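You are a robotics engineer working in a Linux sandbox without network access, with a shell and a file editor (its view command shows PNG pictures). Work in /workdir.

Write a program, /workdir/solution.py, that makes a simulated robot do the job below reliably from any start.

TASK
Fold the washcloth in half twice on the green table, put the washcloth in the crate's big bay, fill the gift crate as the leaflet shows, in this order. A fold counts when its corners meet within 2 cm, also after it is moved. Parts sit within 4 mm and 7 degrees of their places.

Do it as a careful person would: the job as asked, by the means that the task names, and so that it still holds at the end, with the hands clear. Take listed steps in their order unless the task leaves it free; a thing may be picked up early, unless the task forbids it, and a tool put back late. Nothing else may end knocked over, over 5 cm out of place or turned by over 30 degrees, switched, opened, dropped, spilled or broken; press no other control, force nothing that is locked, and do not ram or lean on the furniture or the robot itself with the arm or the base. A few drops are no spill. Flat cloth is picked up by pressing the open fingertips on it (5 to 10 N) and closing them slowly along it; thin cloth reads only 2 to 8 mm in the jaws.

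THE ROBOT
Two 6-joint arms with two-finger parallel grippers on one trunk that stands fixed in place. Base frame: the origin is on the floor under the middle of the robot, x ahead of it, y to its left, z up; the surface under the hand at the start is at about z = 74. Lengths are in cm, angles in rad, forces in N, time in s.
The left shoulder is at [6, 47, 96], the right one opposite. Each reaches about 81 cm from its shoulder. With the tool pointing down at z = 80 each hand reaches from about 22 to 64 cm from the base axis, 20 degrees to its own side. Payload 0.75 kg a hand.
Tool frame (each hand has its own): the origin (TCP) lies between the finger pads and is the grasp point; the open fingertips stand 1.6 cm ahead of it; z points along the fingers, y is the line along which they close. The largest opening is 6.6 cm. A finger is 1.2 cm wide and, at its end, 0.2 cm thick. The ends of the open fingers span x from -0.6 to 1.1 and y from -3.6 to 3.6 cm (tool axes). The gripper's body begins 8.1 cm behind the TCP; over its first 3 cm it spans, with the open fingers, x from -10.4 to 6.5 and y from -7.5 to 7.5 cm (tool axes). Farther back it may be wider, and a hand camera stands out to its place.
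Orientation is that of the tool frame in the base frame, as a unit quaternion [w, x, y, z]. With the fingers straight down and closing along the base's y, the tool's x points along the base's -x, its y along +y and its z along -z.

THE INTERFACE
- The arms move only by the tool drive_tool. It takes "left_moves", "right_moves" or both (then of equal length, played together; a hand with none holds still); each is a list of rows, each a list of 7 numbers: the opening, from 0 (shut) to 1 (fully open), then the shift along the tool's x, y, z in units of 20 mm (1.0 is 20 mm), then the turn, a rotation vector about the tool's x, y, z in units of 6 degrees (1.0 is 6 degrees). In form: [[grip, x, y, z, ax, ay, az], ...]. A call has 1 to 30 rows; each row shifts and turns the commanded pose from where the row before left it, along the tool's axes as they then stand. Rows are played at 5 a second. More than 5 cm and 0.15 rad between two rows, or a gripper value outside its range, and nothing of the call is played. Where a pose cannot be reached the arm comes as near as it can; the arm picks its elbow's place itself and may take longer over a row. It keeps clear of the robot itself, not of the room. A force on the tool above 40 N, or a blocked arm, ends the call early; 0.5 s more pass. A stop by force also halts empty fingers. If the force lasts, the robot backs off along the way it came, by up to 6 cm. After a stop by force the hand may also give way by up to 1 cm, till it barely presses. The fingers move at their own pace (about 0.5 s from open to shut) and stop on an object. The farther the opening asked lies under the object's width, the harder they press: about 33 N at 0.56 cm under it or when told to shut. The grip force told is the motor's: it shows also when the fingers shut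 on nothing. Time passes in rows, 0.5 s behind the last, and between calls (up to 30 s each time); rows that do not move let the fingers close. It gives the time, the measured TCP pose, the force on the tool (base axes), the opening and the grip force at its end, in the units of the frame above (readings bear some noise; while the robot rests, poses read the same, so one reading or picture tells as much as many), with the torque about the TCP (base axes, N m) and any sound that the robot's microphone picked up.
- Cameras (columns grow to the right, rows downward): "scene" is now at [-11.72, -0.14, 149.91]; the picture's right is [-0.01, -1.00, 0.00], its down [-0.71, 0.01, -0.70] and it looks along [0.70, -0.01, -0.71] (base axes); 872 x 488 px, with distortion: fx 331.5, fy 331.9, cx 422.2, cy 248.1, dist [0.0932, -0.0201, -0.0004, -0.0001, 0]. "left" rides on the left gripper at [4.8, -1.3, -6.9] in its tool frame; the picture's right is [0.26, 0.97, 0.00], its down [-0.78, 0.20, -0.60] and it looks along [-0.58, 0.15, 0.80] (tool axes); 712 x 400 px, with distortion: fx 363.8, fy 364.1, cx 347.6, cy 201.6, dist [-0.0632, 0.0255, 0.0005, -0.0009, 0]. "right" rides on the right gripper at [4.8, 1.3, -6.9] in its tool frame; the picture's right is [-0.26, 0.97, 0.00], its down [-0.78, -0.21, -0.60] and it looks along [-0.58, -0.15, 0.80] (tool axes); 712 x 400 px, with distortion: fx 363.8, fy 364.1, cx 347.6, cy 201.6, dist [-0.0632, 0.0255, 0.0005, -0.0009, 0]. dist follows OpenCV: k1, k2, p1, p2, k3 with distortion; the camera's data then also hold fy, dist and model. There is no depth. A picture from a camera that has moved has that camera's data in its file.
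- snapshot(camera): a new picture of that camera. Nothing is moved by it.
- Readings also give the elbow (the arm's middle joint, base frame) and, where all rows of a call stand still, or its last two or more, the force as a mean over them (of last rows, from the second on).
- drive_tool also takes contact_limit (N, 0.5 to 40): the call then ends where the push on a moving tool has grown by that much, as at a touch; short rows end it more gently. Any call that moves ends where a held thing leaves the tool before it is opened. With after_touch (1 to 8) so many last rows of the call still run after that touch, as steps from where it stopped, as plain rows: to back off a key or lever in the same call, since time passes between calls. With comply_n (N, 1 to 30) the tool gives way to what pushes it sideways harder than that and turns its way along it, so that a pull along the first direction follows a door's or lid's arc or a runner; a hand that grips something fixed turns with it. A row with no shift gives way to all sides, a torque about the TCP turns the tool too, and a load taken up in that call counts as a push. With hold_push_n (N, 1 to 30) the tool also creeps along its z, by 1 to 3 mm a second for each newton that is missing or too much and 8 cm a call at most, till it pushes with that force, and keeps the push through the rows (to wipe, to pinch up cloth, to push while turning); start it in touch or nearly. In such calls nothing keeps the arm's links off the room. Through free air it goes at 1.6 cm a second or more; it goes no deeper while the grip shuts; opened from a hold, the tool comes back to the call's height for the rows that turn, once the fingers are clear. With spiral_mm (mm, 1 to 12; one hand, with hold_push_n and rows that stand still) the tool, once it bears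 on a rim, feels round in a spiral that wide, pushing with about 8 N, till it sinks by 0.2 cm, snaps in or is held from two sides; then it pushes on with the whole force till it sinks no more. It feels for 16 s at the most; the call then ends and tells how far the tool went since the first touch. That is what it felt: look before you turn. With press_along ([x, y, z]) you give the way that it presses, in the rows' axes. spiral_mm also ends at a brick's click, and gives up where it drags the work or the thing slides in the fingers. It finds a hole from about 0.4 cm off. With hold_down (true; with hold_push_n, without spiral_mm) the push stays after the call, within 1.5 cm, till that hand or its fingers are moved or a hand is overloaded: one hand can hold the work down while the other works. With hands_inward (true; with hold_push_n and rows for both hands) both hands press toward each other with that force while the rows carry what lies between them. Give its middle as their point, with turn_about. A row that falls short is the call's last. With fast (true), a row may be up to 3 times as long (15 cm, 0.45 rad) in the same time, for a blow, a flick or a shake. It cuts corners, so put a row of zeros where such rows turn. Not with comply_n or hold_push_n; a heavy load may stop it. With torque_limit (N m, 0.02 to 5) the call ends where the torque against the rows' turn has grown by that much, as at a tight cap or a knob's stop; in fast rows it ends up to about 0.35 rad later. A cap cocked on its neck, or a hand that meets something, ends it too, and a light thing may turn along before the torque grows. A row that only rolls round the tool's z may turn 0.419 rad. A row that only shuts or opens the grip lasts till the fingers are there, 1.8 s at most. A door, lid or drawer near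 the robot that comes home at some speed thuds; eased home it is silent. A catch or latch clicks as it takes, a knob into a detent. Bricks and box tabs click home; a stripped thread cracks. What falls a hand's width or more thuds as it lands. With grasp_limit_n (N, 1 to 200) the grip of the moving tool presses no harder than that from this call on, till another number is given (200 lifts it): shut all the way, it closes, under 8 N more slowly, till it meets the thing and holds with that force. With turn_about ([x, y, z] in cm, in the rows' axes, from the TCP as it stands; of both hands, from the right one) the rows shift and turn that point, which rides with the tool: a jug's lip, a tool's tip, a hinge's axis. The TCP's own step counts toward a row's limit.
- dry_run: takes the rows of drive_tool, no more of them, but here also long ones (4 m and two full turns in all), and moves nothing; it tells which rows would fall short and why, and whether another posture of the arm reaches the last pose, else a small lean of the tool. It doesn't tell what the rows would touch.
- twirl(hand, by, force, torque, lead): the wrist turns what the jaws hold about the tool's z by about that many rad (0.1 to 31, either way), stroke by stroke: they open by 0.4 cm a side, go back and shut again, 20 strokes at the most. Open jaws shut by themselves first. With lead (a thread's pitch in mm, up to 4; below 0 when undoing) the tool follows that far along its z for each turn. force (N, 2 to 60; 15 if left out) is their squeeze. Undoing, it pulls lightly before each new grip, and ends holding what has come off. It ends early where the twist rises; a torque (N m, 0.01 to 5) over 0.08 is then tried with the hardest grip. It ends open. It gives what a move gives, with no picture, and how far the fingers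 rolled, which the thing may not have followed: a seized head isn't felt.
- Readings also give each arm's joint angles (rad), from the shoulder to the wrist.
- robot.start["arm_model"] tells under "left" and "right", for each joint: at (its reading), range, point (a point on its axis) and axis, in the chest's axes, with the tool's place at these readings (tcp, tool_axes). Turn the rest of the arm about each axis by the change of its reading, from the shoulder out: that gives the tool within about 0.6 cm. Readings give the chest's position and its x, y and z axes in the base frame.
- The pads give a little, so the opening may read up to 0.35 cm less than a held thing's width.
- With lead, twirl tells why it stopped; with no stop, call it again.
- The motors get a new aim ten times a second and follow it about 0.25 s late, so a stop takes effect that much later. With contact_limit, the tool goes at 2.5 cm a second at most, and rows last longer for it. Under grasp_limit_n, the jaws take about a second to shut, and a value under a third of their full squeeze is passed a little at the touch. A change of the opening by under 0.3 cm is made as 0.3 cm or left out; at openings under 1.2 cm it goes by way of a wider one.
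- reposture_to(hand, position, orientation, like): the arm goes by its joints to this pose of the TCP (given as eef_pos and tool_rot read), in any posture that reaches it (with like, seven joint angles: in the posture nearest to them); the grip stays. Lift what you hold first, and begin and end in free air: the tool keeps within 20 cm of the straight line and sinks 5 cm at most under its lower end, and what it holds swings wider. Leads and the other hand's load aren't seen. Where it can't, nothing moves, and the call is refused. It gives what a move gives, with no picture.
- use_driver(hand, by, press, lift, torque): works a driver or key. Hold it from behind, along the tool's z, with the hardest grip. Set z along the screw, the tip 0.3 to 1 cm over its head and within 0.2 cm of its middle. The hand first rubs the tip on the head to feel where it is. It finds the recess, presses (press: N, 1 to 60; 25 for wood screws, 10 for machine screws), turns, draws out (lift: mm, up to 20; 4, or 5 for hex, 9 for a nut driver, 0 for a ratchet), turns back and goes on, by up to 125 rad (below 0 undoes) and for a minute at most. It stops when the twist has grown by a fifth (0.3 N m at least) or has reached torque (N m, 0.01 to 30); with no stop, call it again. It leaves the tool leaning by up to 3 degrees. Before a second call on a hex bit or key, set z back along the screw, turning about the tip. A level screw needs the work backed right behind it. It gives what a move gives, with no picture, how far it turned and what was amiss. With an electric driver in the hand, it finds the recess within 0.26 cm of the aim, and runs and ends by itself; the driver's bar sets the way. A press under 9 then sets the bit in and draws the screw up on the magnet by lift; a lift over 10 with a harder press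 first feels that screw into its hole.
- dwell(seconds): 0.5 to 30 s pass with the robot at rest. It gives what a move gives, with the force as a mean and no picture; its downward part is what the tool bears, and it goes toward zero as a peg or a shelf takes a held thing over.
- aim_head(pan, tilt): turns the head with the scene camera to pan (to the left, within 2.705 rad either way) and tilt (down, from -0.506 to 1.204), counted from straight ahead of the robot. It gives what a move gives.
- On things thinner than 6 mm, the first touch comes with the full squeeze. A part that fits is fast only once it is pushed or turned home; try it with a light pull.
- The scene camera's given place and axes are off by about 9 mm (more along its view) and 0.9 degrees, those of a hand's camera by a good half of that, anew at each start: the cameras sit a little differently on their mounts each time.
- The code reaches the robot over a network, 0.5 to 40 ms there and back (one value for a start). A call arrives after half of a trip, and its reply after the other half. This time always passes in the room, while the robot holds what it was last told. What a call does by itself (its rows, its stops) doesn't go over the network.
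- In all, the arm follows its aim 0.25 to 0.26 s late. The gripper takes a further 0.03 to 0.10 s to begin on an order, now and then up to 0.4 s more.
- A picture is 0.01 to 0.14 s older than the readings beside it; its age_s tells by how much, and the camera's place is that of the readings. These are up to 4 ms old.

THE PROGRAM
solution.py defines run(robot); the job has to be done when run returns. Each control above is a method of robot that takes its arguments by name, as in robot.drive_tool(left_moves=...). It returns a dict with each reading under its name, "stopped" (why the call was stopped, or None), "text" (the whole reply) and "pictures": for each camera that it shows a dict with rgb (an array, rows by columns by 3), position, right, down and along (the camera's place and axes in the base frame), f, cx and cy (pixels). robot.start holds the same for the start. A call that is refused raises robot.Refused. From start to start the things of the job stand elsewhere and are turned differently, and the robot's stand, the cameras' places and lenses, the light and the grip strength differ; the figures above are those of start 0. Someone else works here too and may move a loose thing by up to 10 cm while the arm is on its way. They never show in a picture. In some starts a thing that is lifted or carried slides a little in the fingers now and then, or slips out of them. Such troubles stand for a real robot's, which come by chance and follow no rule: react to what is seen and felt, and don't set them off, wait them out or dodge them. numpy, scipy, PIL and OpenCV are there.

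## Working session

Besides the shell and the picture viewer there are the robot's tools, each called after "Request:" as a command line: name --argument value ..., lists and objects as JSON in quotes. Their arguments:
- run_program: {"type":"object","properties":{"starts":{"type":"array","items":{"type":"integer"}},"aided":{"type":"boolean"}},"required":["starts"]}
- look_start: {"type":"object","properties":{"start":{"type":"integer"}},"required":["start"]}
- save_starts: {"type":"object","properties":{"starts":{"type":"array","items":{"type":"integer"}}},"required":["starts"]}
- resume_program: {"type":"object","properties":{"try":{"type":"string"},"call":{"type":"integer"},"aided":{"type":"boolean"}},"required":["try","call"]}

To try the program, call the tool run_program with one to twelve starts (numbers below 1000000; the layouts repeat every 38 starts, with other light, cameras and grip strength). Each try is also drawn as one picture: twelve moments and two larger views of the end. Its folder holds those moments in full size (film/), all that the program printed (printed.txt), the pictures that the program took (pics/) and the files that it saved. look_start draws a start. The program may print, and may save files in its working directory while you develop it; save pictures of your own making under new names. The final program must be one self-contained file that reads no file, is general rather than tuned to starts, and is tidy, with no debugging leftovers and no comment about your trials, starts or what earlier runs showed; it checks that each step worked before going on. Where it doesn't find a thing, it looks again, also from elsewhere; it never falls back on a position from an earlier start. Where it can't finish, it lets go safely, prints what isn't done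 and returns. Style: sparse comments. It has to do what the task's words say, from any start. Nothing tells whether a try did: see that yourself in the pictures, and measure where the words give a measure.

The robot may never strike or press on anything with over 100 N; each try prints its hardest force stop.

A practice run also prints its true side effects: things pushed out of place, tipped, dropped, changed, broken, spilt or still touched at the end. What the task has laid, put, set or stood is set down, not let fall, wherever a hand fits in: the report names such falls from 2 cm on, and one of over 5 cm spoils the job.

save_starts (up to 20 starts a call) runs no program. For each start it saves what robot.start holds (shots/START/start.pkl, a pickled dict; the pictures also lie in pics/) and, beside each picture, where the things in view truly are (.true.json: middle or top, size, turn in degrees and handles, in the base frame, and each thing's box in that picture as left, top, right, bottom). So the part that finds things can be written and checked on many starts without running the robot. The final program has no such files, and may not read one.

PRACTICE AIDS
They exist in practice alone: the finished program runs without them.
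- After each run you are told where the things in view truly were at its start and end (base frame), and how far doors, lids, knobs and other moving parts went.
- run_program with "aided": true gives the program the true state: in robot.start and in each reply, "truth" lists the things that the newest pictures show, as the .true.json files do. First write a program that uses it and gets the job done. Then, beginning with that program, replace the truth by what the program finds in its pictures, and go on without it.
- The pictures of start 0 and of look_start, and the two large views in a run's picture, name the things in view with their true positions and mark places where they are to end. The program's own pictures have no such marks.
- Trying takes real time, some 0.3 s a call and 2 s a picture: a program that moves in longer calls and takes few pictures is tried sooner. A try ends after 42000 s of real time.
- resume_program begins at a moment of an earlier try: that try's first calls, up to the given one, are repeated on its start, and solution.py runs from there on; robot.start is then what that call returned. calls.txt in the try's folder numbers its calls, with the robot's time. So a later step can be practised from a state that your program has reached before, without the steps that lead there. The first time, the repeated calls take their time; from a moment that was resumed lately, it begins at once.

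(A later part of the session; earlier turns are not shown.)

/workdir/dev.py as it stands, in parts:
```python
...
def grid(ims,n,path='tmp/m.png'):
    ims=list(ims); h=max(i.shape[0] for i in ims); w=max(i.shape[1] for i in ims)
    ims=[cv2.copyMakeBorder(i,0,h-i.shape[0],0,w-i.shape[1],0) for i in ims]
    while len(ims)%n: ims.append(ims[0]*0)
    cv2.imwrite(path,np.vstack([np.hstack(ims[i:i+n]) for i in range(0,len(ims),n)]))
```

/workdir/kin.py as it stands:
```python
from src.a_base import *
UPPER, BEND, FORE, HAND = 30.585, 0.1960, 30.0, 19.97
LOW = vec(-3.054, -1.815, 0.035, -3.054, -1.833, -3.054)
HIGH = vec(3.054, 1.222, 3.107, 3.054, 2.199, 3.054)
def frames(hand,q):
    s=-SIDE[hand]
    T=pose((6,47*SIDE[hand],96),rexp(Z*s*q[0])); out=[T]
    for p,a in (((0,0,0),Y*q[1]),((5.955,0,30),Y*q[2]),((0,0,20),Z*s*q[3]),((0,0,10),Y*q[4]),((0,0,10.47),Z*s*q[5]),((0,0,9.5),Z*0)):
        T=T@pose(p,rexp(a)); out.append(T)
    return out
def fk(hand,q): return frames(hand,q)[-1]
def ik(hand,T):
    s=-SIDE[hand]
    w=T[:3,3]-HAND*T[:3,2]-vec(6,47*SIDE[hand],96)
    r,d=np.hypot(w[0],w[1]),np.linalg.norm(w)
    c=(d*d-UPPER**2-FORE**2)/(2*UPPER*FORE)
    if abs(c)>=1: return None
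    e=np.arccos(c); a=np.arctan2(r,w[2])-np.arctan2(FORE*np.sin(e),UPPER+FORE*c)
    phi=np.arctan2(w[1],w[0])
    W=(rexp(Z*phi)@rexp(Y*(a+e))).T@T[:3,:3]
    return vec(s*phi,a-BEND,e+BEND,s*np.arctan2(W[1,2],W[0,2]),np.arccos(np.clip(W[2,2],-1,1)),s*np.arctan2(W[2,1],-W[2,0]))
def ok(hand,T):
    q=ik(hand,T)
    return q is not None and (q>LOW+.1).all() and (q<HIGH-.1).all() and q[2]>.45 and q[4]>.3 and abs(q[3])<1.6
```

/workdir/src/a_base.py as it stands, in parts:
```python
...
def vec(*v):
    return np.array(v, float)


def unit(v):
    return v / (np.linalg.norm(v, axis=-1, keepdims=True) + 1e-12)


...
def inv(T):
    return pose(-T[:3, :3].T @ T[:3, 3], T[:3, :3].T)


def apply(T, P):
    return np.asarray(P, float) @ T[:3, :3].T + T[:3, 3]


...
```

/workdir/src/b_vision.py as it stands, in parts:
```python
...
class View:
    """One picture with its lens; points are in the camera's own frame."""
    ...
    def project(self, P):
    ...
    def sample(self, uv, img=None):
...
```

```bash
cd /workdir && cat src/c_robot.py dev.py lib0.py build0.sh
```

```text
from src.b_vision import *


# Arms

LOW = vec(-3.054, -1.815, 0.035, -3.054, -1.833, -3.054)
HIGH = vec(3.054, 1.222, 3.107, 3.054, 2.199, 3.054)
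EASY_LOW = vec(-1.7, -1.3, 0.5, -1.7, 0.3, -2.93)
EASY_HIGH = vec(1.7, 1.15, 2.8, 1.7, 2.12, 2.93)
UPPER, FORE, HAND = vec(5.955, 0, 30), 30.0, 19.97
OPEN = 6.6
FINGER_LINES = (((0.877, 0.244, 1.45), (1.62, 1.802, -2.2)), ((0.3, -0.016, 1.516), (-0.3, -0.013, 1.494)),
                ((-0.139, -0.005, 1.45), (-1.956, 0.496, -3.6)))
FINGER_HULLS = (
    [(0.85, -0.02, 1.55), (0.85, 0.25, 1.55), (-0.2, -0.02, 1.55), (-0.2, 0.25, 1.55), (1.7, 1.95, -2.5),
     (1.9, 0.45, -3.6), (1.9, 2.3, -3.6), (-2.6, 0.6, -5.4), (-2.6, 2.3, -5.4)],
    [(x, y, z) for y in (0.45, 2.35) for x, z in ((1.9, -3.6), (2.6, -4.35), (2.9, -5.2), (2.7, -6.2), (-2.6, -6.2))])


class Trouble(Exception):
    pass


def shoulder(name):
    return vec(6, 47 * SIDE[name], 96)


def links(name, q):
    s = -SIDE[name]
    T = pose(shoulder(name), rexp(Z * s * q[0]))
    out = [T]
    for p, turn in ((0 * Z, Y * q[1]), (UPPER, Y * q[2]), (FORE * Z, Z * s * q[3]), (0 * Z, Y * q[4]),
                    (HAND * Z, Z * s * q[5])):
        T = T @ pose(p, rexp(turn))
        out.append(T)
    return out


def forward(name, q):
    return links(name, q)[-1]


def inverse(name, T):
    s = -SIDE[name]
    w = T[:3, 3] - HAND * T[:3, 2] - shoulder(name)
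    upper, bend = np.linalg.norm(UPPER), np.arctan2(UPPER[0], UPPER[2])
    c = (w @ w - upper ** 2 - FORE ** 2) / (2 * upper * FORE)
    elbow = np.arccos(np.clip(c, -1, 1))
    lean = np.arctan2(np.hypot(w[0], w[1]), w[2]) - np.arctan2(FORE * np.sin(elbow), upper + FORE * np.cos(elbow))
    pan = np.arctan2(w[1], w[0])
    W = (rexp(Z * pan) @ rexp(Y * (lean + elbow))).T @ T[:3, :3]
    return vec(s * pan, lean - bend, elbow + bend, s * np.arctan2(W[1, 2], W[0, 2]),
               np.arccos(np.clip(W[2, 2], -1, 1)), s * np.arctan2(W[2, 1], -W[2, 0]))


def slopes(f, n, h=1e-4):
    """Twist of the pose f(x), in its own frame, for each part of x near 0."""
    back = inv(f(np.zeros(n)))
    return np.array([untwist(back @ f(h * e)) for e in np.eye(n)]).T / h


class Arm:
    """An arm whose poses are true ones: the readings' errors, once estimated, are taken out."""

    def __init__(self, name):
        self.name, self.side = name, SIDE[name]
        self.error = np.zeros(12)
        along, right = unit(vec(-0.577, 0.153 * self.side, 0.802)), unit(vec(0.256 * self.side, 0.967, 0))
        down = unit(np.cross(along, right))
        self.mount = pose((4.76, -1.26 * self.side, -7.0), np.c_[np.cross(down, along), down, along])
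        self.way, self.trim = np.zeros(6), np.zeros(6)
        self.opening = OPEN
        self.q = self.aim = self.command = self.width = self.force = None
        self.lost = True

    def read(self, reply):
        q = np.delete(np.array(reply[self.name + "_joint angles"], float), 2)
        T = forward(self.name, q)
        J = T[:3, :3] @ slopes(lambda d: forward(self.name, q + d), 6)[:3]
        self.q = q + J.T @ np.linalg.solve(J @ J.T + 100 * np.eye(3), reply[self.name + "_eef_pos"] - T[:3, 3])
        self.width = reply[self.name + "_grip_width"]
        self.force = np.array(reply[self.name + "_wrist_force"], float)

    def base(self, error):
        return pose(shoulder(self.name)) @ twist(error[:6]) @ pose(-shoulder(self.name))

    def tool(self, q=None, error=None):
        error = self.error if error is None else error
        return self.base(error) @ forward(self.name, (self.q if q is None else q) + error[6:])

    def camera(self):
        return self.tool() @ self.mount

    def target(self):
        return self.tool(self.aim)

    def joints(self, T):
        return inverse(self.name, inv(self.base(self.error)) @ T) - self.error[6:]

    def reaches(self, T, spare=0.0):
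        q = self.joints(T)
        return bool((q > EASY_LOW + spare).all() and (q < EASY_HIGH - spare).all())

    def order(self, q):
        """The pose to command so that the joints, with their sag and friction, come to q."""
        reach = np.linalg.norm((links(self.name, q)[3][:3, 3] - shoulder(self.name))[:2])
        sag = vec(0, -0.45 * reach, -5.5, 0, -3, 0)
        friction = vec(1.6, 0.8 + 0.23 * reach, 5.3, 2.6, 3.5, 2.0)
        self.way = np.where(np.abs(q - self.aim) > 7e-4, np.sign(q - self.aim), self.way)
        self.aim = q
        return forward(self.name, np.clip(q + (sag + friction * self.way) / 1000 + self.trim, LOW + 0.02, HIGH - 0.02))

    def line(self, *poses, step=3.0, turn=0.1):
        """Joint angles, a row apart, along straight lines through the poses."""
        path, A = [], self.target()
        for B in poses:
            d = untwist(inv(A) @ B)
            n = int(max(np.linalg.norm(d[:3]) / step, np.linalg.norm(d[3:]) / turn)) + 1
            path += [self.joints(blend(A, B, (i + 1) / n)) for i in range(n)]
            A = B
        steps = np.abs(np.diff([self.aim, *path], axis=0))
        if steps.max() > 0.6 or np.min(path, 0)[2] < 0.25 or (np.abs(np.array(path)[:, [3, 5]]) > 3.03).any():
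            raise Trouble(f"the {self.name} arm cannot follow a path")
        return path

    def swing(self, goal, start=None, step=3.0, turn=0.1):
        """Joint angles, a row apart, as the joints turn evenly to those of goal."""
        start = self.aim if start is None else start
        T = [self.tool(start + (goal - start) * t) for t in np.linspace(0, 1, 7)]
        d = np.array([untwist(inv(a) @ b) for a, b in zip(T, T[1:])])
        n = int(6 * max(np.linalg.norm(d[:, :3], axis=1).max() / step, np.linalg.norm(d[:, 3:], axis=1).max() / turn))
        return [start + (goal - start) * t for t in np.linspace(0, 1, n + 2)[1:]]

    def finger_points(self, points, width=None):
        half = Y * (self.width if width is None else width) / 2
        return [(np.array(points, float) + half) * (1, s, 1) for s in (-1, 1)]

    def mask_fingers(self, view):
        mask = np.zeros((view.h, view.w), np.uint8)
        for hull in FINGER_HULLS:
            for P in self.finger_points(hull):
                C = apply(inv(self.mount), P)
                C[:, 2] = np.maximum(C[:, 2], 0.3)
                C = (C[:, None] + np.linspace(0, 1, 9)[:, None, None, None] * (C[None] - C[:, None])).reshape(-1, 3)
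                uv = view.project(C[np.hypot(C[:, 0], C[:, 1]) < 1.7 * C[:, 2]])
                if len(uv) > 2:
                    cv2.fillConvexPoly(mask, cv2.convexHull(uv.round().astype(np.int32)), 1)
        view.free = cv2.dilate(mask, np.ones((7, 7), np.uint8)) == 0

    def fit_mount(self, view):
        """Finds how the camera sits on the hand from the outline of the open fingers."""
        P, D, step = [], [], []
        for (a, b), n, sign in zip(np.array(FINGER_LINES), (30, 8, 30), (-1, 1, 1)):
            for s, p in zip((-1, 1), self.finger_points(a + np.linspace(0.03, 1, n)[:, None] * (b - a))):
                P.append(p)
                D.append(np.tile(unit(b - a) * (1, s, 1), (n, 1)))
                step.append(np.full((n, 3), 60.0 * s * sign))
        edges = np.vstack(P), np.vstack(D), np.vstack(step)
        J = slopes(lambda d: inv(self.mount @ twist(d)), 6)
        cov = J @ np.diag(vec(0.4, 0.4, 0.65, 0.006, 0.006, 0.006) ** 2) @ J.T
        nominal = inv(self.mount)
        fits = [fit_edges(view, M, edges, cov) for M in search_edges(view, nominal, edges, cov)]
        M, _, share = max(fits, key=lambda fit: fit[2])
        if share > 0.7:
            self.mount = inv(fit_edges(view, M, edges, cov, (2, 1.5, 1), nominal)[0])
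        return share > 0.7


class Body:
    """Both arms and the cameras."""

    def __init__(self, robot):
        self.robot = robot
        self.left, self.right = self.arms = Arm("left"), Arm("right")
        for arm in self.arms:
            arm.read(robot.start)
            arm.aim, arm.command = arm.q, forward(arm.name, arm.q)

    def call(self, control, **arguments):
        reply = getattr(self.robot, control)(**arguments)
        for arm in self.arms:
            arm.read(reply)
        return reply

    def look(self, arm=None):
        name = arm.name if arm else "scene"
        view = View(self.robot.snapshot(camera=name)["pictures"][name])
        if arm:
            arm.mask_fingers(view)
        return view

    def anchor(self, arm):
        """Rows are relative; a move by the joints tells again where the commanded pose lies."""
        arm.aim, arm.trim = arm.q, np.zeros(6)
        T = arm.order(arm.q)
        x, y, z, w = Rotation.from_matrix(T[:3, :3]).as_quat().tolist()
        try:
            self.call("reposture_to", hand=arm.name, position=T[:3, 3].tolist(), orientation=[w, x, y, z])
        except self.robot.Refused:
            return
        arm.command, arm.lost = T, False

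    def play(self, paths, openings=None, **options):
        """Plays joint paths of one or both arms together. Gives why it stopped early, or None."""
        count = max(map(len, paths.values()))
        for first in range(0, count, 30):
            moves = {}
            for arm, path in paths.items():
                rows = moves[arm.name + "_moves"] = []
                for i in range(first, min(first + 30, count)):
                    if openings and arm in openings:
                        arm.opening = openings[arm][min(i, len(openings[arm]) - 1)]
                    T = arm.order(path[min(i, len(path) - 1)])
                    d = untwist(inv(arm.command) @ T)
                    d /= max(1, np.linalg.norm(d[:3]) / 4.9, np.linalg.norm(d[3:]) / 0.148)
                    arm.command = arm.command @ twist(d)
                    rows.append(np.r_[np.clip(arm.opening / OPEN, 0, 1), d[:3] / 2, d[3:] / np.radians(6)].tolist())
            stopped = self.call("drive_tool", **moves, **options)["stopped"]
            for arm in paths:
                if stopped or np.abs(arm.q - arm.aim).max() > 0.15:
                    arm.aim, arm.command, arm.lost = arm.q, forward(arm.name, arm.q), True
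                    stopped = stopped or "fell short"
            if stopped:
                return stopped
        return None

    def go(self, arm, *poses, step=3.0, turn=0.1):
        return self.play({arm: arm.line(*poses, step=step, turn=turn)})

    def settle(self, goals, within=0.1, tries=4):
        """In free air, trims the commands until the tools rest at their goals."""
        for _ in range(tries):
            paths = {}
            for arm, T in goals.items():
                miss = untwist(inv(arm.tool()) @ T)
                if np.linalg.norm(miss[:3]) + 8 * np.linalg.norm(miss[3:]) > within:
                    arm.trim = np.clip(arm.trim + np.clip(arm.aim - arm.q, -0.02, 0.02), -0.04, 0.04)
                    arm.aim = arm.q
                    paths[arm] = arm.line(T)
            if not paths or self.play(paths):
                return

    def grip(self, arm, opening, rows=2, **options):
        return self.play({arm: [arm.aim] * rows}, {arm: [opening]}, **options)
from src.b_vision import *
import pickle, kin
np.set_printoptions(precision=2,suppress=True,linewidth=200)
def loadpic(p):
    p=dict(p)
    if p['rgb'].ndim<3: p['rgb']=cv2.imdecode(p['rgb'],1)
    return p
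def draw(view,M,edges,im=None,col=(0,0,255),k=1):
    if im is None: im=cv2.resize(cv2.cvtColor(view.rgb,cv2.COLOR_RGB2BGR),None,fx=k,fy=k,interpolation=cv2.INTER_CUBIC)
    for u,v in (view.project(apply(M,edges[0]))+.5)*k-.5:
        if abs(u)<1e4 and abs(v)<1e4: cv2.circle(im,(int(round(u)),int(round(v))),1 if k>1 else 0,col,-1)
    return im
def grid(ims,n,path='tmp/m.png'):
    ims=list(ims); h=max(i.shape[0] for i in ims); w=max(i.shape[1] for i in ims)
    ims=[cv2.copyMakeBorder(i,0,h-i.shape[0],0,w-i.shape[1],0) for i in ims]
    while len(ims)%n: ims.append(ims[0]*0)
    cv2.imwrite(path,np.vstack([np.hstack(ims[i:i+n]) for i in range(0,len(ims),n)]))
import numpy as np, cv2, time, pickle
from scipy.spatial.transform import Rotation as Rot

def qmat(q):
    return Rot.from_quat([q[1],q[2],q[3],q[0]]).as_matrix()
def matq(R):
    x,y,z,w=Rot.from_matrix(R).as_quat(); return [w,x,y,z]
DOWN=np.diag([-1.,1.,-1.])
def Rz(a): return Rot.from_euler('z',a,degrees=True).as_matrix()
def Ry(a): return Rot.from_euler('y',a,degrees=True).as_matrix()
def Rx(a): return Rot.from_euler('x',a,degrees=True).as_matrix()
class B:
    def __init__(s,robot):
        s.r=robot; s.last=robot.start
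        s.cmd={h:(np.array(robot.start[h+'_eef_pos']),qmat(robot.start[h+'_tool_rot'])) for h in('left','right')}
        s.g={'left':1.,'right':1.}
    def pose(s,h): return np.array(s.last[h+'_eef_pos']),qmat(s.last[h+'_tool_rot'])
    def rows(s,h,p,R,step=4.,rs=.13,g=None):
        p0,R0=s.cmd[h]
        rv=Rot.from_matrix(R0.T@R).as_rotvec()
        n=int(max(1,np.ceil(np.linalg.norm(p-p0)/step),np.ceil(np.linalg.norm(rv)/rs)))
        out=[]; Rc=R0
        for i in range(n):
            d=Rc.T@((p-p0)/n)/2
            out.append([s.g[h] if g is None else g,*d,*(rv/n/np.radians(6))])
            Rc=Rc@Rot.from_rotvec(rv/n).as_matrix()
        return [[float(v) for v in r] for r in out]
    def go(s,h,p,R,step=4.,**k):
        p=np.array(p,float)
        rows=s.rows(h,p,R,step)
        for i in range(0,len(rows),30):
            s.last=s.r.drive_tool(**{h+'_moves':rows[i:i+30]},**k)
        s.cmd[h]=(p,R)
        pp,RR=s.pose(h)
        print('go',h,np.round(p,2),'err',np.round(pp-p,2),np.round(np.degrees(Rot.from_matrix(RR@R.T).as_rotvec()),2),s.last['stopped'],s.last[h+'_wrist_force'],list(s.last.get('pictures',{})))
        return s.last
CAMP={'left':np.array([4.8,-1.3,-6.9]),'right':np.array([4.8,1.3,-6.9])}
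CAMR={'left':np.array([[0.26,0.97,0.0],[-0.78,0.20,-0.60],[-0.58,0.15,0.80]]).T,'right':np.array([[-0.26,0.97,0.0],[-0.78,-0.21,-0.60],[-0.58,-0.15,0.80]]).T}
def lookpose(h,target,R,dist,uv=(0,0)):
    d=R@CAMR[h]@np.array([uv[0],uv[1],1.]); d/=np.linalg.norm(d)
    return np.array(target)-d*dist-R@CAMP[h]
#!/bin/bash
# exploratory build: base + kin + lib0 + given main
(cat src/a_base.py; grep -v '^from src' kin.py; cat lib0.py; cat $1) > solution.py
```

View /workdir/start0/pics/000_scene.png

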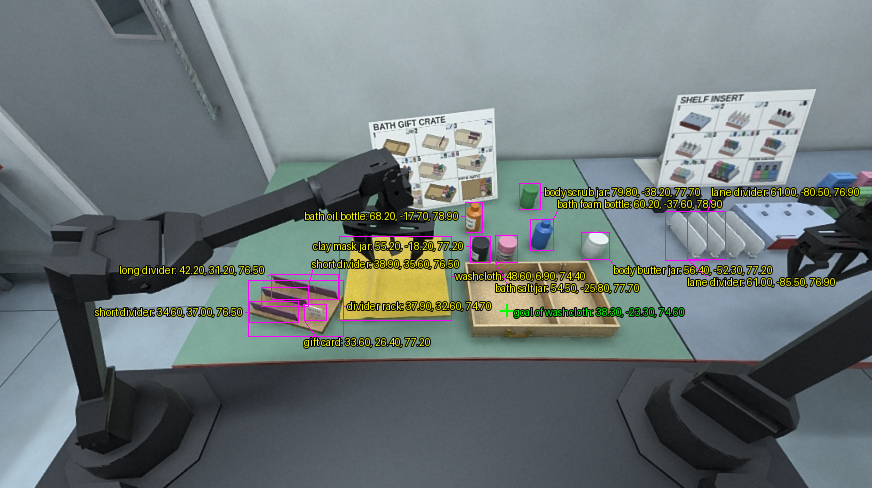

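```bash
cd /workdir && python3 -c "
import json
d=json.load(open('shots/0/pics/000_scene.true.json')) if __import__('os').path.exists('shots/0/pics/000_scene.true.json') else None
print(json.dumps(d)[:3000])
"; ls shots/0 shots/0/pics; ls runs; cat t1.py | head -50
```

```text
{"time_s": 0.0, "things": [{"name": "washcloth", "centre": [48.6, 6.9, 74.4], "corners": [[33.4, 21.1, 74.3], [34.1, -8.1, 74.3], [63.3, -7.2, 74.4], [63.1, 21.8, 74.3]], "top_z": 75.8, "own_corners": [[33.4, 21.1, 74.3], [34.1, -8.1, 74.3], [63.3, -7.2, 74.4], [63.1, 21.8, 74.3]], "lies_open": 0.98, "box": [339, 236, 451, 320]}, {"name": "green table", "top": [65.5, -3.0, 74.0], "size": [118.0, 84.0], "yaw": -90.0}, {"name": "crate's big bay", "top": [38.3, -23.3, 74.6], "size": [19.6, 19.2], "yaw": -90.0}, {"name": "long divider", "centre": [42.2, 31.2, 76.5], "size": [19.0, 0.3, 4.2], "yaw": -108.0, "tilt": 0, "foot_top_z": [74.4, 78.6], "box": [271, 274, 338, 299]}, {"name": "short divider", "centre": [38.9, 35.6, 76.5], "size": [12.6, 0.3, 4.2], "yaw": -108.0, "tilt": 0, "foot_top_z": [74.4, 78.6], "box": [261, 287, 308, 306]}, {"name": "short divider", "centre": [34.6, 37.0, 76.5], "size": [12.6, 0.3, 4.2], "yaw": -108.0, "tilt": 0, "foot_top_z": [74.4, 78.6], "box": [249, 301, 298, 322]}, {"name": "gift card", "centre": [33.6, 26.4, 77.2], "size": [5.0, 0.2, 5.6], "yaw": -108.0, "tilt": 0, "foot_top_z": [74.4, 80.0], "box": [304, 304, 326, 320]}, {"name": "bath oil bottle", "centre": [68.2, -17.7, 78.9], "size": [5.0, 5.0, 9.8], "yaw": -158.0, "tilt": 0, "foot_top_z": [74.0, 83.8], "box": [465, 202, 482, 232]}, {"name": "bath foam bottle", "centre": [60.2, -37.6, 78.9], "size": [5.0, 5.0, 9.8], "yaw": 52.0, "tilt": 0, "foot_top_z": [74.0, 83.8], "box": [530, 219, 553, 250]}, {"name": "bath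 salt jar", "centre": [54.5, -25.8, 77.7], "size": [5.2, 5.2, 7.4], "yaw": -105.0, "tilt": 0, "foot_top_z": [74.0, 81.4], "box": [495, 235, 517, 262]}, {"name": "body scrub jar", "centre": [79.8, -38.2, 77.7], "size": [5.2, 5.2, 7.4], "yaw": 30.0, "tilt": 0, "foot_top_z": [74.0, 81.4], "box": [519, 183, 540, 209]}, {"name": "body butter jar", "centre": [56.4, -52.3, 77.2], "size": [5.2, 5.2, 6.4], "yaw": 41.0, "tilt": 0, "foot_top_z": [74.0, 80.4], "box": [581, 232, 609, 259]}, {"name": "clay mask jar", "centre": [55.2, -18.2, 77.2], "size": [5.2, 5.2, 6.4], "yaw": -180.0, "tilt": 0, "foot_top_z": [74.0, 80.4], "box": [470, 236, 490, 262]}, {"name": "lane divider", "centre": [61.0, -80.5, 76.9], "size": [1.4, 15.4, 5.8], "yaw": -90.0, "tilt": 0, "foot_top_z": [74.0, 79.8], "box": [665, 211, 707, 260]}, {"name": "lane divider", "centre": [61.0, -85.5, 76.9], "size": [1.4, 15.4, 5.8], "yaw": -90.0, "tilt": 0, "foot_top_z": [74.0, 79.8], "box": [687, 211, 725, 259]}, {"name": "divider rack", "centre": [37.9, 32.6, 74.7], "size": [20.8, 11.2, 1.4], "yaw": -108.0, "tilt": 0, "foot_top_z": [74.0, 75.4], "box": [248, 280, 343, 336]}]}
shots/0:
pics
start.pkl

shots/0/pics:
000_left.json
000_left.png
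000_left.true.json
000_right.json
000_right.png
000_right.true.json
000_scene.json
000_scene.png
000_scene.true.json
002_start1
004_start0
005_start17
006_start0
007_start0
007_start2
007_start5
008_start0
008_start5
from dev import *
import time,sys
CRATE=Shape([(-10.2,10.2,-17.1,17.1,0,.6,'wood'),(-10.2,-9.6,-17.1,17.1,0,5.2,'wood'),(9.6,10.2,-17.1,17.1,0,5.2,'wood'),(-9.6,9.6,-17.1,-16.5,0,5.2,'wood'),(-9.6,9.6,16.5,17.1,0,5.2,'wood'),(-9.6,9.6,-3.7,-3.1,.6,5.2,'wood'),(-9.6,9.6,-16.5,-3.7,.1,.6,'wood'),(-9.6,9.6,-3.1,16.5,.1,.6,'wood')])
out={}
for s in (0,2,5):
  C,log=pickle.load(open(f'runs/007_start{s}/log.pkl','rb'))
  T=pose((C[0],C[1],74)); ims=[]; res=[]
  for tag,h,r,p in log:
    if tag not in 'cs': continue
    v=View(loadpic(p)); t0=time.time()
    if h!='scene': v.free=cv2.dilate((cv2.GaussianBlur(v.rgb,(0,0),1.5).max(2)<52).astype(np.uint8),np.ones((9,9)))==0
    M=inv(v.told)@T
    A=inv(M); Ad=np.zeros((6,6)); R=A[:3,:3]; Ad[:3,:3]=Ad[3:,3:]=R; Ad[:3,3:]=np.cross(A[:3,3],R.T).T
    cov=Ad@np.diag([.8]*3+[.04 if h!='scene' else .012]*3)**2@Ad.T
    e=visible_edges(v,v.told,CRATE,T)
    best=None
    for M1 in search_edges(v,M,e,cov):
        e1=visible_edges(v,T@inv(M1),CRATE,T)
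        M2,info,sh=fit_edges(v,M1,e1,cov)
        if best is None or sh>best[2]: best=(M2,info,sh)
    e1=visible_edges(v,T@inv(best[0]),CRATE,T)
    M2,info,sh=fit_edges(v,best[0],e1,cov,(3,2,2,2))
    cam=T@inv(M2)
    d=untwist(inv(v.told)@cam)
    if s==0: print(h,len(e1[0]),round(sh,2),d[:3],np.degrees(d[3:]),round(time.time()-t0,1))
    res.append((h,r,v.told,cam,info,sh))
    ims.append(draw(v,M2,e1))
  out[s]=(T,res)
  print(s,[round(x[5],2) for x in res])
  if s==0: grid(ims[1:5],2)
pickle.dump(out,open('tmp/fits.pkl','wb'))
```

```bash
cd /workdir && cat > build.sh <<'EOF'
#!/bin/bash
# build.sh [extra files...]: concatenates src/*.py (and dev mains) into solution.py
python3 - "$@" <<'PY'
import sys,glob,re
parts=[]
for f in sorted(glob.glob('src/[a-z]_*.py'))+sys.argv[1:]:
    t=''.join(l for l in open(f) if not l.startswith('from src.'))
    parts.append(t.strip('\n'))
open('solution.py','w').write('\n\n\n'.join(parts)+'\n')
PY
python3 -m py_compile solution.py && wc -l solution.py
EOF
chmod +x build.sh
cat > truth.py <<'EOF'
import json,glob,numpy as np
def things(s):
    out={}
    for c in ('left','right','scene'):
        for t in json.load(open(f'shots/{s}/pics/000_{c}.true.json'))['things']:
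            l=out.setdefault(t['name'],[])
            k=t.get('centre',t.get('top'))
            if all(k!=u.get('centre',u.get('top')) for u in l): l.append(t)
    return out
EOF
python3 - <<'EOF'
from truth import *
for s in range(38):
    t=things(s)
    c=t.get('washcloth',[{}])[0]; r=t.get('divider rack',[{}])[0]; b=t["crate's big bay"][0]; g=t['green table'][0]
    print(s,'edge',g['top'][0]-42,'cl',c.get('centre')[:2],[x[:2] for x in c['own_corners']][::2],'rack',r.get('centre',[0,0])[:2],r.get('yaw'),'bay',b['top'][:2])
EOF
```

```text
0 edge 23.5 cl [48.6, 6.9] [[33.4, 21.1], [63.3, -7.2]] rack [37.9, 32.6] -108.0 bay [38.3, -23.3]
1 edge 23.5 cl [42.2, 5.2] [[27.4, 20.0], [56.5, -9.3]] rack [41.1, 32.8] -94.0 bay [38.3, -23.3]
2 edge 23.5 cl [45.5, -4.0] [[30.4, 10.4], [60.1, -18.3]] rack [44.8, 32.1] -106.0 bay [38.3, -33.3]
3 edge 23.5 cl [48.0, -3.7] [[34.2, 11.9], [61.3, -19.2]] rack [45.3, 31.9] -103.0 bay [38.3, -33.3]
4 edge 23.5 cl [50.5, -4.2] [[34.8, 9.6], [65.6, -18.0]] rack [40.7, 24.6] -66.0 bay [38.3, -33.3]
5 edge 23.5 cl [46.5, 0.1] [[31.6, 14.8], [60.8, -14.4]] rack [36.0, 29.8] -64.0 bay [38.3, -28.3]
6 edge 23.5 cl [45.0, -4.1] [[29.8, 10.4], [59.6, -18.3]] rack [41.2, 26.5] -81.0 bay [38.3, -33.3]
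7 edge 23.5 cl [44.1, 5.8] [[30.1, 21.3], [57.6, -9.6]] rack [0, 0] None bay [38.3, -23.3]
8 edge 23.5 cl [43.4, 5.8] [[28.1, 20.1], [58.2, -8.2]] rack [0, 0] None bay [38.3, -23.3]
9 edge 23.5 cl [52.3, 4.3] [[37.0, 18.6], [67.0, -9.8]] rack [32.5, 37.2] -105.0 bay [38.3, -23.3]
10 edge 23.5 cl [47.7, 7.1] [[33.0, 21.8], [62.1, -7.4]] rack [40.3, 32.4] -108.0 bay [38.3, -23.3]
11 edge 23.5 cl [46.0, 6.9] [[30.8, 21.3], [60.7, -7.3]] rack [30.7, 32.0] -90.0 bay [38.3, -23.3]
12 edge 23.5 cl [46.5, 5.2] [[31.6, 19.9], [60.8, -9.4]] rack [41.2, 42.2] -107.0 bay [38.3, -23.3]
13 edge 23.5 cl [52.4, 5.3] [[37.0, 19.5], [67.2, -8.7]] rack [45.3, 31.8] -89.0 bay [38.3, -23.3]
14 edge 23.5 cl [40.6, 7.0] [[26.1, 22.1], [54.6, -7.9]] rack [34.9, 33.0] -59.0 bay [38.3, -23.3]
15 edge 23.5 cl [41.7, 5.4] [[26.9, 20.2], [56.0, -9.1]] rack [32.0, 32.8] -87.0 bay [38.3, -23.3]
16 edge 28.5 cl [50.6, 1.2] [[36.0, 16.3], [64.6, -13.6]] rack [41.3, 32.9] -50.0 bay [43.3, -28.3]
17 edge 23.5 cl [40.4, 3.9] [[25.5, 18.6], [54.8, -10.5]] rack [42.2, 39.0] -115.0 bay [38.3, -23.3]
18 edge 23.5 cl [44.8, 1.3] [[31.1, 17.0], [58.0, -14.3]] rack [42.7, 33.7] -94.0 bay [38.3, -28.3]
19 edge 23.5 cl [42.4, 6.2] [[28.4, 21.7], [55.9, -9.2]] rack [40.9, 34.5] -55.0 bay [38.3, -23.3]
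20 edge 23.5 cl [45.9, 6.7] [[31.1, 21.4], [60.5, -7.6]] rack [39.0, 32.1] -70.0 bay [38.3, -23.3]
21 edge 23.5 cl [51.9, 6.9] [[37.6, 22.2], [65.7, -8.2]] rack [35.1, 35.0] -64.0 bay [38.3, -23.3]
22 edge 23.5 cl [49.3, -3.6] [[34.2, 10.8], [63.9, -17.9]] rack [32.0, 28.7] -101.0 bay [38.3, -33.3]
23 edge 23.5 cl [47.7, 6.7] [[33.3, 21.9], [61.6, -8.2]] rack [35.2, 35.9] -94.0 bay [38.3, -23.3]
24 edge 23.5 cl [49.2, 5.5] [[34.4, 20.2], [63.5, -9.1]] rack [39.1, 36.3] -115.0 bay [38.3, -23.3]
25 edge 23.5 cl [47.4, -3.1] [[32.9, 12.0], [61.4, -17.9]] rack [35.5, 27.1] -58.0 bay [38.3, -33.3]
26 edge 23.5 cl [44.5, -5.7] [[29.9, 9.4], [58.5, -20.5]] rack [35.8, 28.2] -86.0 bay [38.3, -33.3]
27 edge 23.5 cl [46.8, 6.9] [[32.2, 21.8], [60.9, -7.8]] rack [45.2, 32.6] -108.0 bay [38.3, -23.3]
28 edge 23.5 cl [42.9, 5.4] [[27.8, 19.9], [57.5, -8.8]] rack [45.1, 41.1] -110.0 bay [38.3, -23.3]
29 edge 23.5 cl [50.2, 6.2] [[35.3, 21.0], [64.5, -8.3]] rack [38.4, 35.4] -122.0 bay [38.3, -23.3]
30 edge 23.5 cl [44.9, 4.8] [[31.2, 20.5], [58.1, -10.8]] rack [33.8, 32.8] -101.0 bay [38.3, -23.3]
31 edge 23.5 cl [46.5, 5.1] [[31.6, 19.8], [60.8, -9.4]] rack [34.6, 34.4] -102.0 bay [38.3, -23.3]
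32 edge 23.5 cl [48.4, 6.8] [[33.8, 21.8], [62.5, -8.0]] rack [35.2, 34.2] -118.0 bay [38.3, -23.3]
33 edge 28.5 cl [47.9, 0.6] [[34.6, 16.3], [60.9, -15.2]] rack [38.2, 26.6] -85.0 bay [43.3, -28.3]
34 edge 23.5 cl [43.7, 4.9] [[27.7, 18.4], [59.1, -8.4]] rack [44.9, 33.2] -92.0 bay [38.3, -23.3]
35 edge 23.5 cl [39.1, -0.1] [[24.8, 15.2], [52.9, -15.1]] rack [39.6, 36.6] -89.0 bay [38.3, -28.3]
36 edge 23.5 cl [47.7, 4.8] [[32.6, 19.3], [62.3, -9.4]] rack [0, 0] None bay [38.3, -23.3]
37 edge 23.5 cl [50.8, 3.9] [[36.1, 18.9], [64.9, -10.8]] rack [41.5, 37.4] -95.0 bay [38.3, -23.3]
```

```bash
cd /workdir && cat > t11.py <<'EOF'
from dev import *
from truth import things
ims=[]
for s in range(0,40,2):
    st=pickle.load(open(f'shots/{s}/start.pkl','rb'))
    v=View(st['pictures']['scene'])
    P=np.array([[x,y,74] for x in(20,95) for y in (-70,58)])
    xs,ys=np.meshgrid(np.arange(100,18,-.36),np.arange(58,-72,-.36),indexing='ij')
    uv=v.project(apply(inv(v.told),np.stack([xs,ys,0*xs+74],-1)))
    ims.append(cv2.cvtColor(v.sample(uv).astype(np.uint8),cv2.COLOR_RGB2BGR))
grid(ims,4)
EOF
python3 t11.py
```

```text
(no output)
```

View /workdir/tmp/m.png

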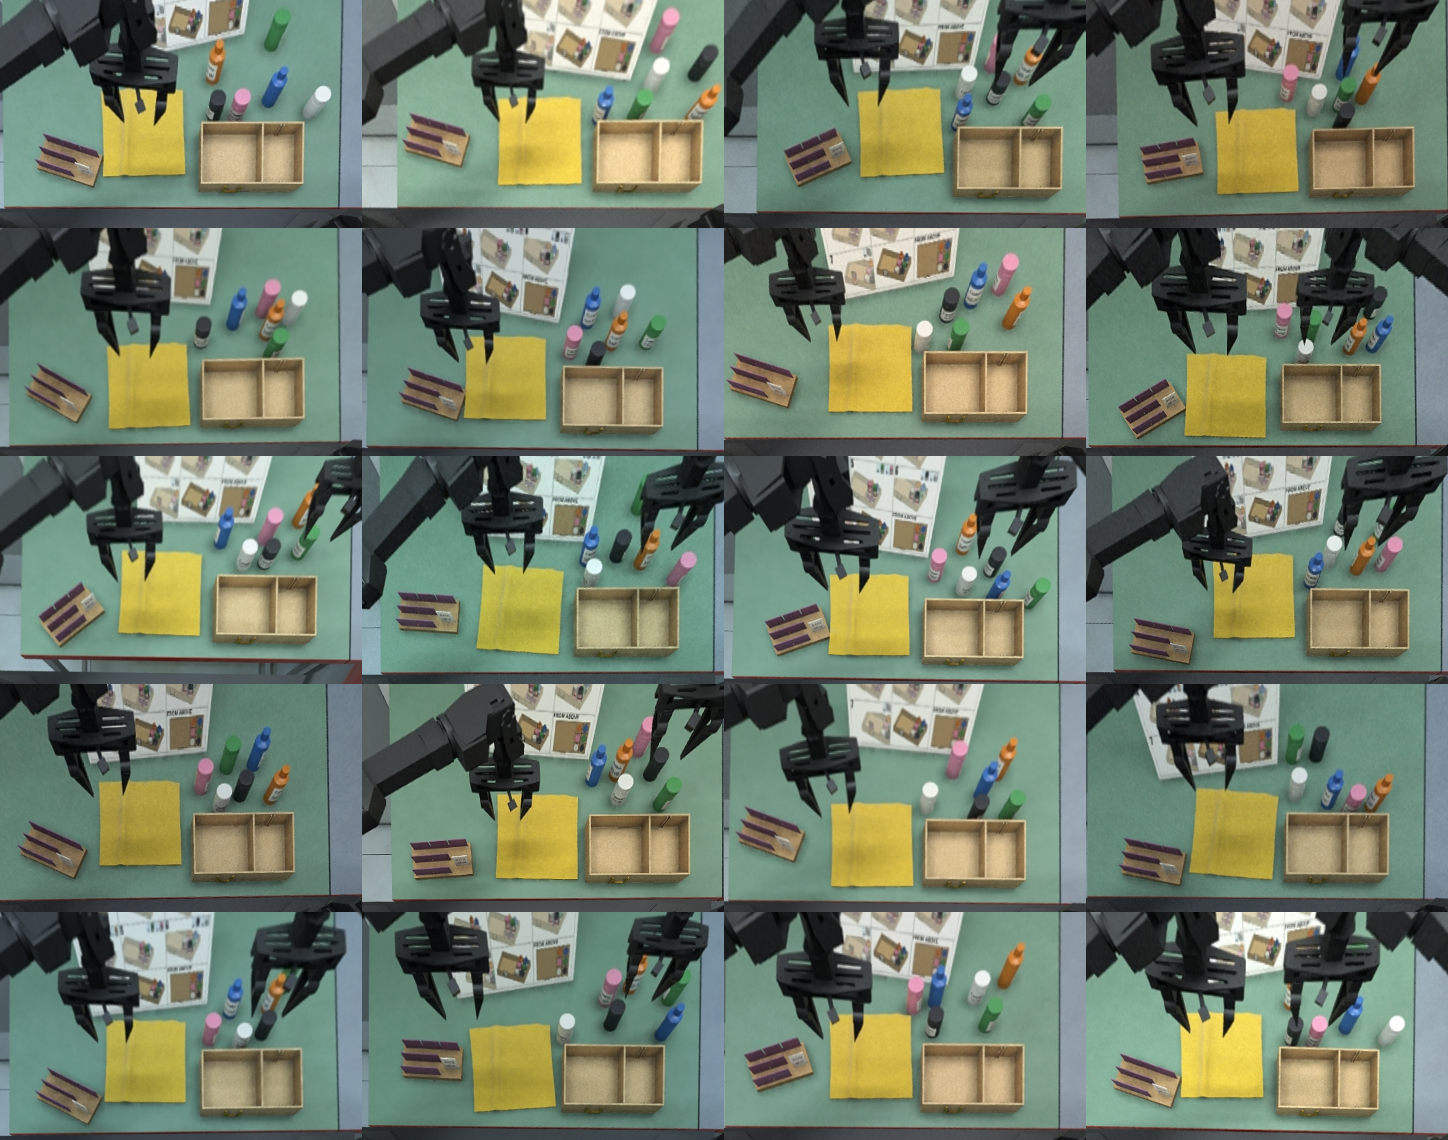

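```bash
cd /workdir && cat > t12.py <<'EOF'
from dev import *
from truth import things
import matplotlib
EOF
python3 t12.py 2>&1 | tail -1
cat > t12.py <<'EOF'
from dev import *
from truth import things
NAMES={'bath oil bottle':'orange','bath foam bottle':'blue','bath salt jar':'pink','body scrub jar':'green','body butter jar':'white','clay mask jar':'black'}
def table_colour(v):
    im=cv2.resize(v.img,None,fx=.25,fy=.25,interpolation=cv2.INTER_AREA).reshape(-1,3)+1
    l=np.log(im); a,b=l[:,0]-l[:,1],l[:,2]-l[:,1]
    m=(a<-.17)&(a>-.62)&(b<0.0)&(b>-.35)&(im[:,1]>70)
    return np.median(im[m],0),m.mean()
S={}
for s in range(40):
    st=pickle.load(open(f'shots/{s}/start.pkl','rb')); t=things(s)
    v=View(st['pictures']['scene']); tc,fr=table_colour(v)
    S.setdefault('tc',[]).append(tc)
    def col(P):
        uv=v.project(apply(inv(v.told),np.array(P,float))); return v.sample(uv)/tc*vec(112,156,135)
    for n,c in NAMES.items():
        if n in t:
            o=t[n][0]; x,y,_=o['centre']; top=o['foot_top_z'][1]
            d=unit(v.told[:2,3]-(x,y))
            S.setdefault(c+'_top',[]).append(col([[x,y,top]])[0])
            S.setdefault(c+'_side',[]).append(col([[x+2.5*d[0],y+2.5*d[1],79 if top>81 else 79.3]])[0])
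    c=t['washcloth'][0]['centre']; S.setdefault('cloth',[]).append(col([[c[0]-8,c[1]-8,74.3]])[0])
    c=t["crate's big bay"][0]['top']; S.setdefault('wood',[]).append(col([c])[0]); S.setdefault('woodw',[]).append(col([[c[0]+9.6,c[1],77]])[0])
    if 'long divider' in t: c=t["long divider"][0]['centre']; S.setdefault('purple',[]).append(col([[c[0],c[1],77.3]])[0])
    S.setdefault('tab',[]).append(col([[30,50,74]])[0]);S.setdefault('tab',[]).append(col([[28,0,74]])[0])
for k,l in S.items():
    l=np.array(l)+1; L=np.log(l); f=np.c_[L[:,0]-L[:,1],L[:,2]-L[:,1],L.mean(1)]
    print(k.ljust(12),np.median(l,0).round(),np.percentile(f,[15,50,85],axis=0).T.round(2).tolist())
print(np.array(S['tc']).min(0),np.array(S['tc']).max(0))
EOF
python3 t12.py
```

```text
ModuleNotFoundError: No module named 'matplotlib'
tc           [108. 145. 128.] [[-0.31, -0.28, -0.25], [-0.16, -0.13, -0.11], [4.76, 4.84, 4.94]]
orange_top   [142. 141.  71.] [[-0.31, 0.24, 0.4], [-0.78, -0.39, -0.1], [3.9, 4.83, 4.94]]
orange_side  [130.  96.  48.] [[-0.13, 0.24, 0.4], [-0.96, -0.49, -0.06], [4.2, 4.42, 4.92]]
blue_top     [ 77. 126. 154.] [[-0.58, -0.45, -0.32], [-0.14, 0.31, 0.45], [4.59, 4.78, 4.94]]
blue_side    [ 43.  83. 124.] [[-0.73, -0.62, -0.13], [-0.06, 0.42, 0.46], [4.23, 4.33, 4.94]]
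pink_top     [209. 161. 183.] [[-0.02, 0.3, 0.34], [-0.0, 0.14, 0.16], [4.78, 5.22, 5.27]]
pink_side    [136. 101. 112.] [[0.07, 0.31, 0.37], [-0.09, 0.12, 0.14], [4.57, 4.76, 4.84]]
green_top    [ 84. 159. 100.] [[-0.67, -0.64, -0.35], [-0.49, -0.47, -0.18], [4.14, 4.71, 4.78]]
green_side   [ 53. 102.  62.] [[-0.71, -0.63, -0.14], [-0.54, -0.51, -0.1], [4.07, 4.24, 4.77]]
white_top    [227. 248. 241.] [[-0.14, -0.09, -0.07], [-0.07, -0.03, -0.02], [5.03, 5.47, 5.52]]
white_side   [147. 161. 149.] [[-0.12, -0.1, -0.08], [-0.11, -0.07, -0.04], [4.9, 5.02, 5.4]]
black_top    [60. 67. 71.] [[-0.25, -0.13, -0.09], [-0.07, 0.03, 0.06], [3.8, 4.19, 4.39]]
black_side   [36. 43. 41.] [[-0.28, -0.18, -0.1], [-0.11, -0.05, 0.01], [3.51, 3.68, 4.45]]
cloth        [196. 182.  68.] [[0.05, 0.07, 0.08], [-1.03, -0.99, -0.97], [4.83, 4.9, 4.95]]
wood         [202. 192. 144.] [[0.04, 0.06, 0.07], [-0.3, -0.29, -0.28], [5.11, 5.18, 5.22]]
woodw        [128. 110.  70.] [[0.06, 0.16, 0.18], [-0.47, -0.45, -0.31], [4.49, 4.61, 4.83]]
purple       [67. 50. 62.] [[-0.17, 0.24, 0.32], [-0.16, 0.14, 0.23], [3.91, 4.07, 4.81]]
tab          [117. 163. 141.] [[-0.34, -0.33, -0.17], [-0.15, -0.14, -0.12], [4.85, 4.93, 4.98]]
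[ 88.75 117.5   99.5 ] [136.5  175.   153.56]
```

```bash
cd /workdir && ls runs/005_start17/pics | grep png; python3 - <<'EOF'
from dev import *
import glob
f=sorted(glob.glob('runs/005_start17/pics/*.png'))
grid([cv2.resize(cv2.imread(x),(356,200)) for x in f],4)
EOF
```

```text
000_left.png
000_right.png
000_scene.png
003_left.png
006_left.png
008_left.png
010_left.png
012_left.png
015_left.png
017_left.png
019_left.png
021_left.png
026_left.png
030_left.png
033_left.png
037_right.png
042_right.png
044_right.png
```

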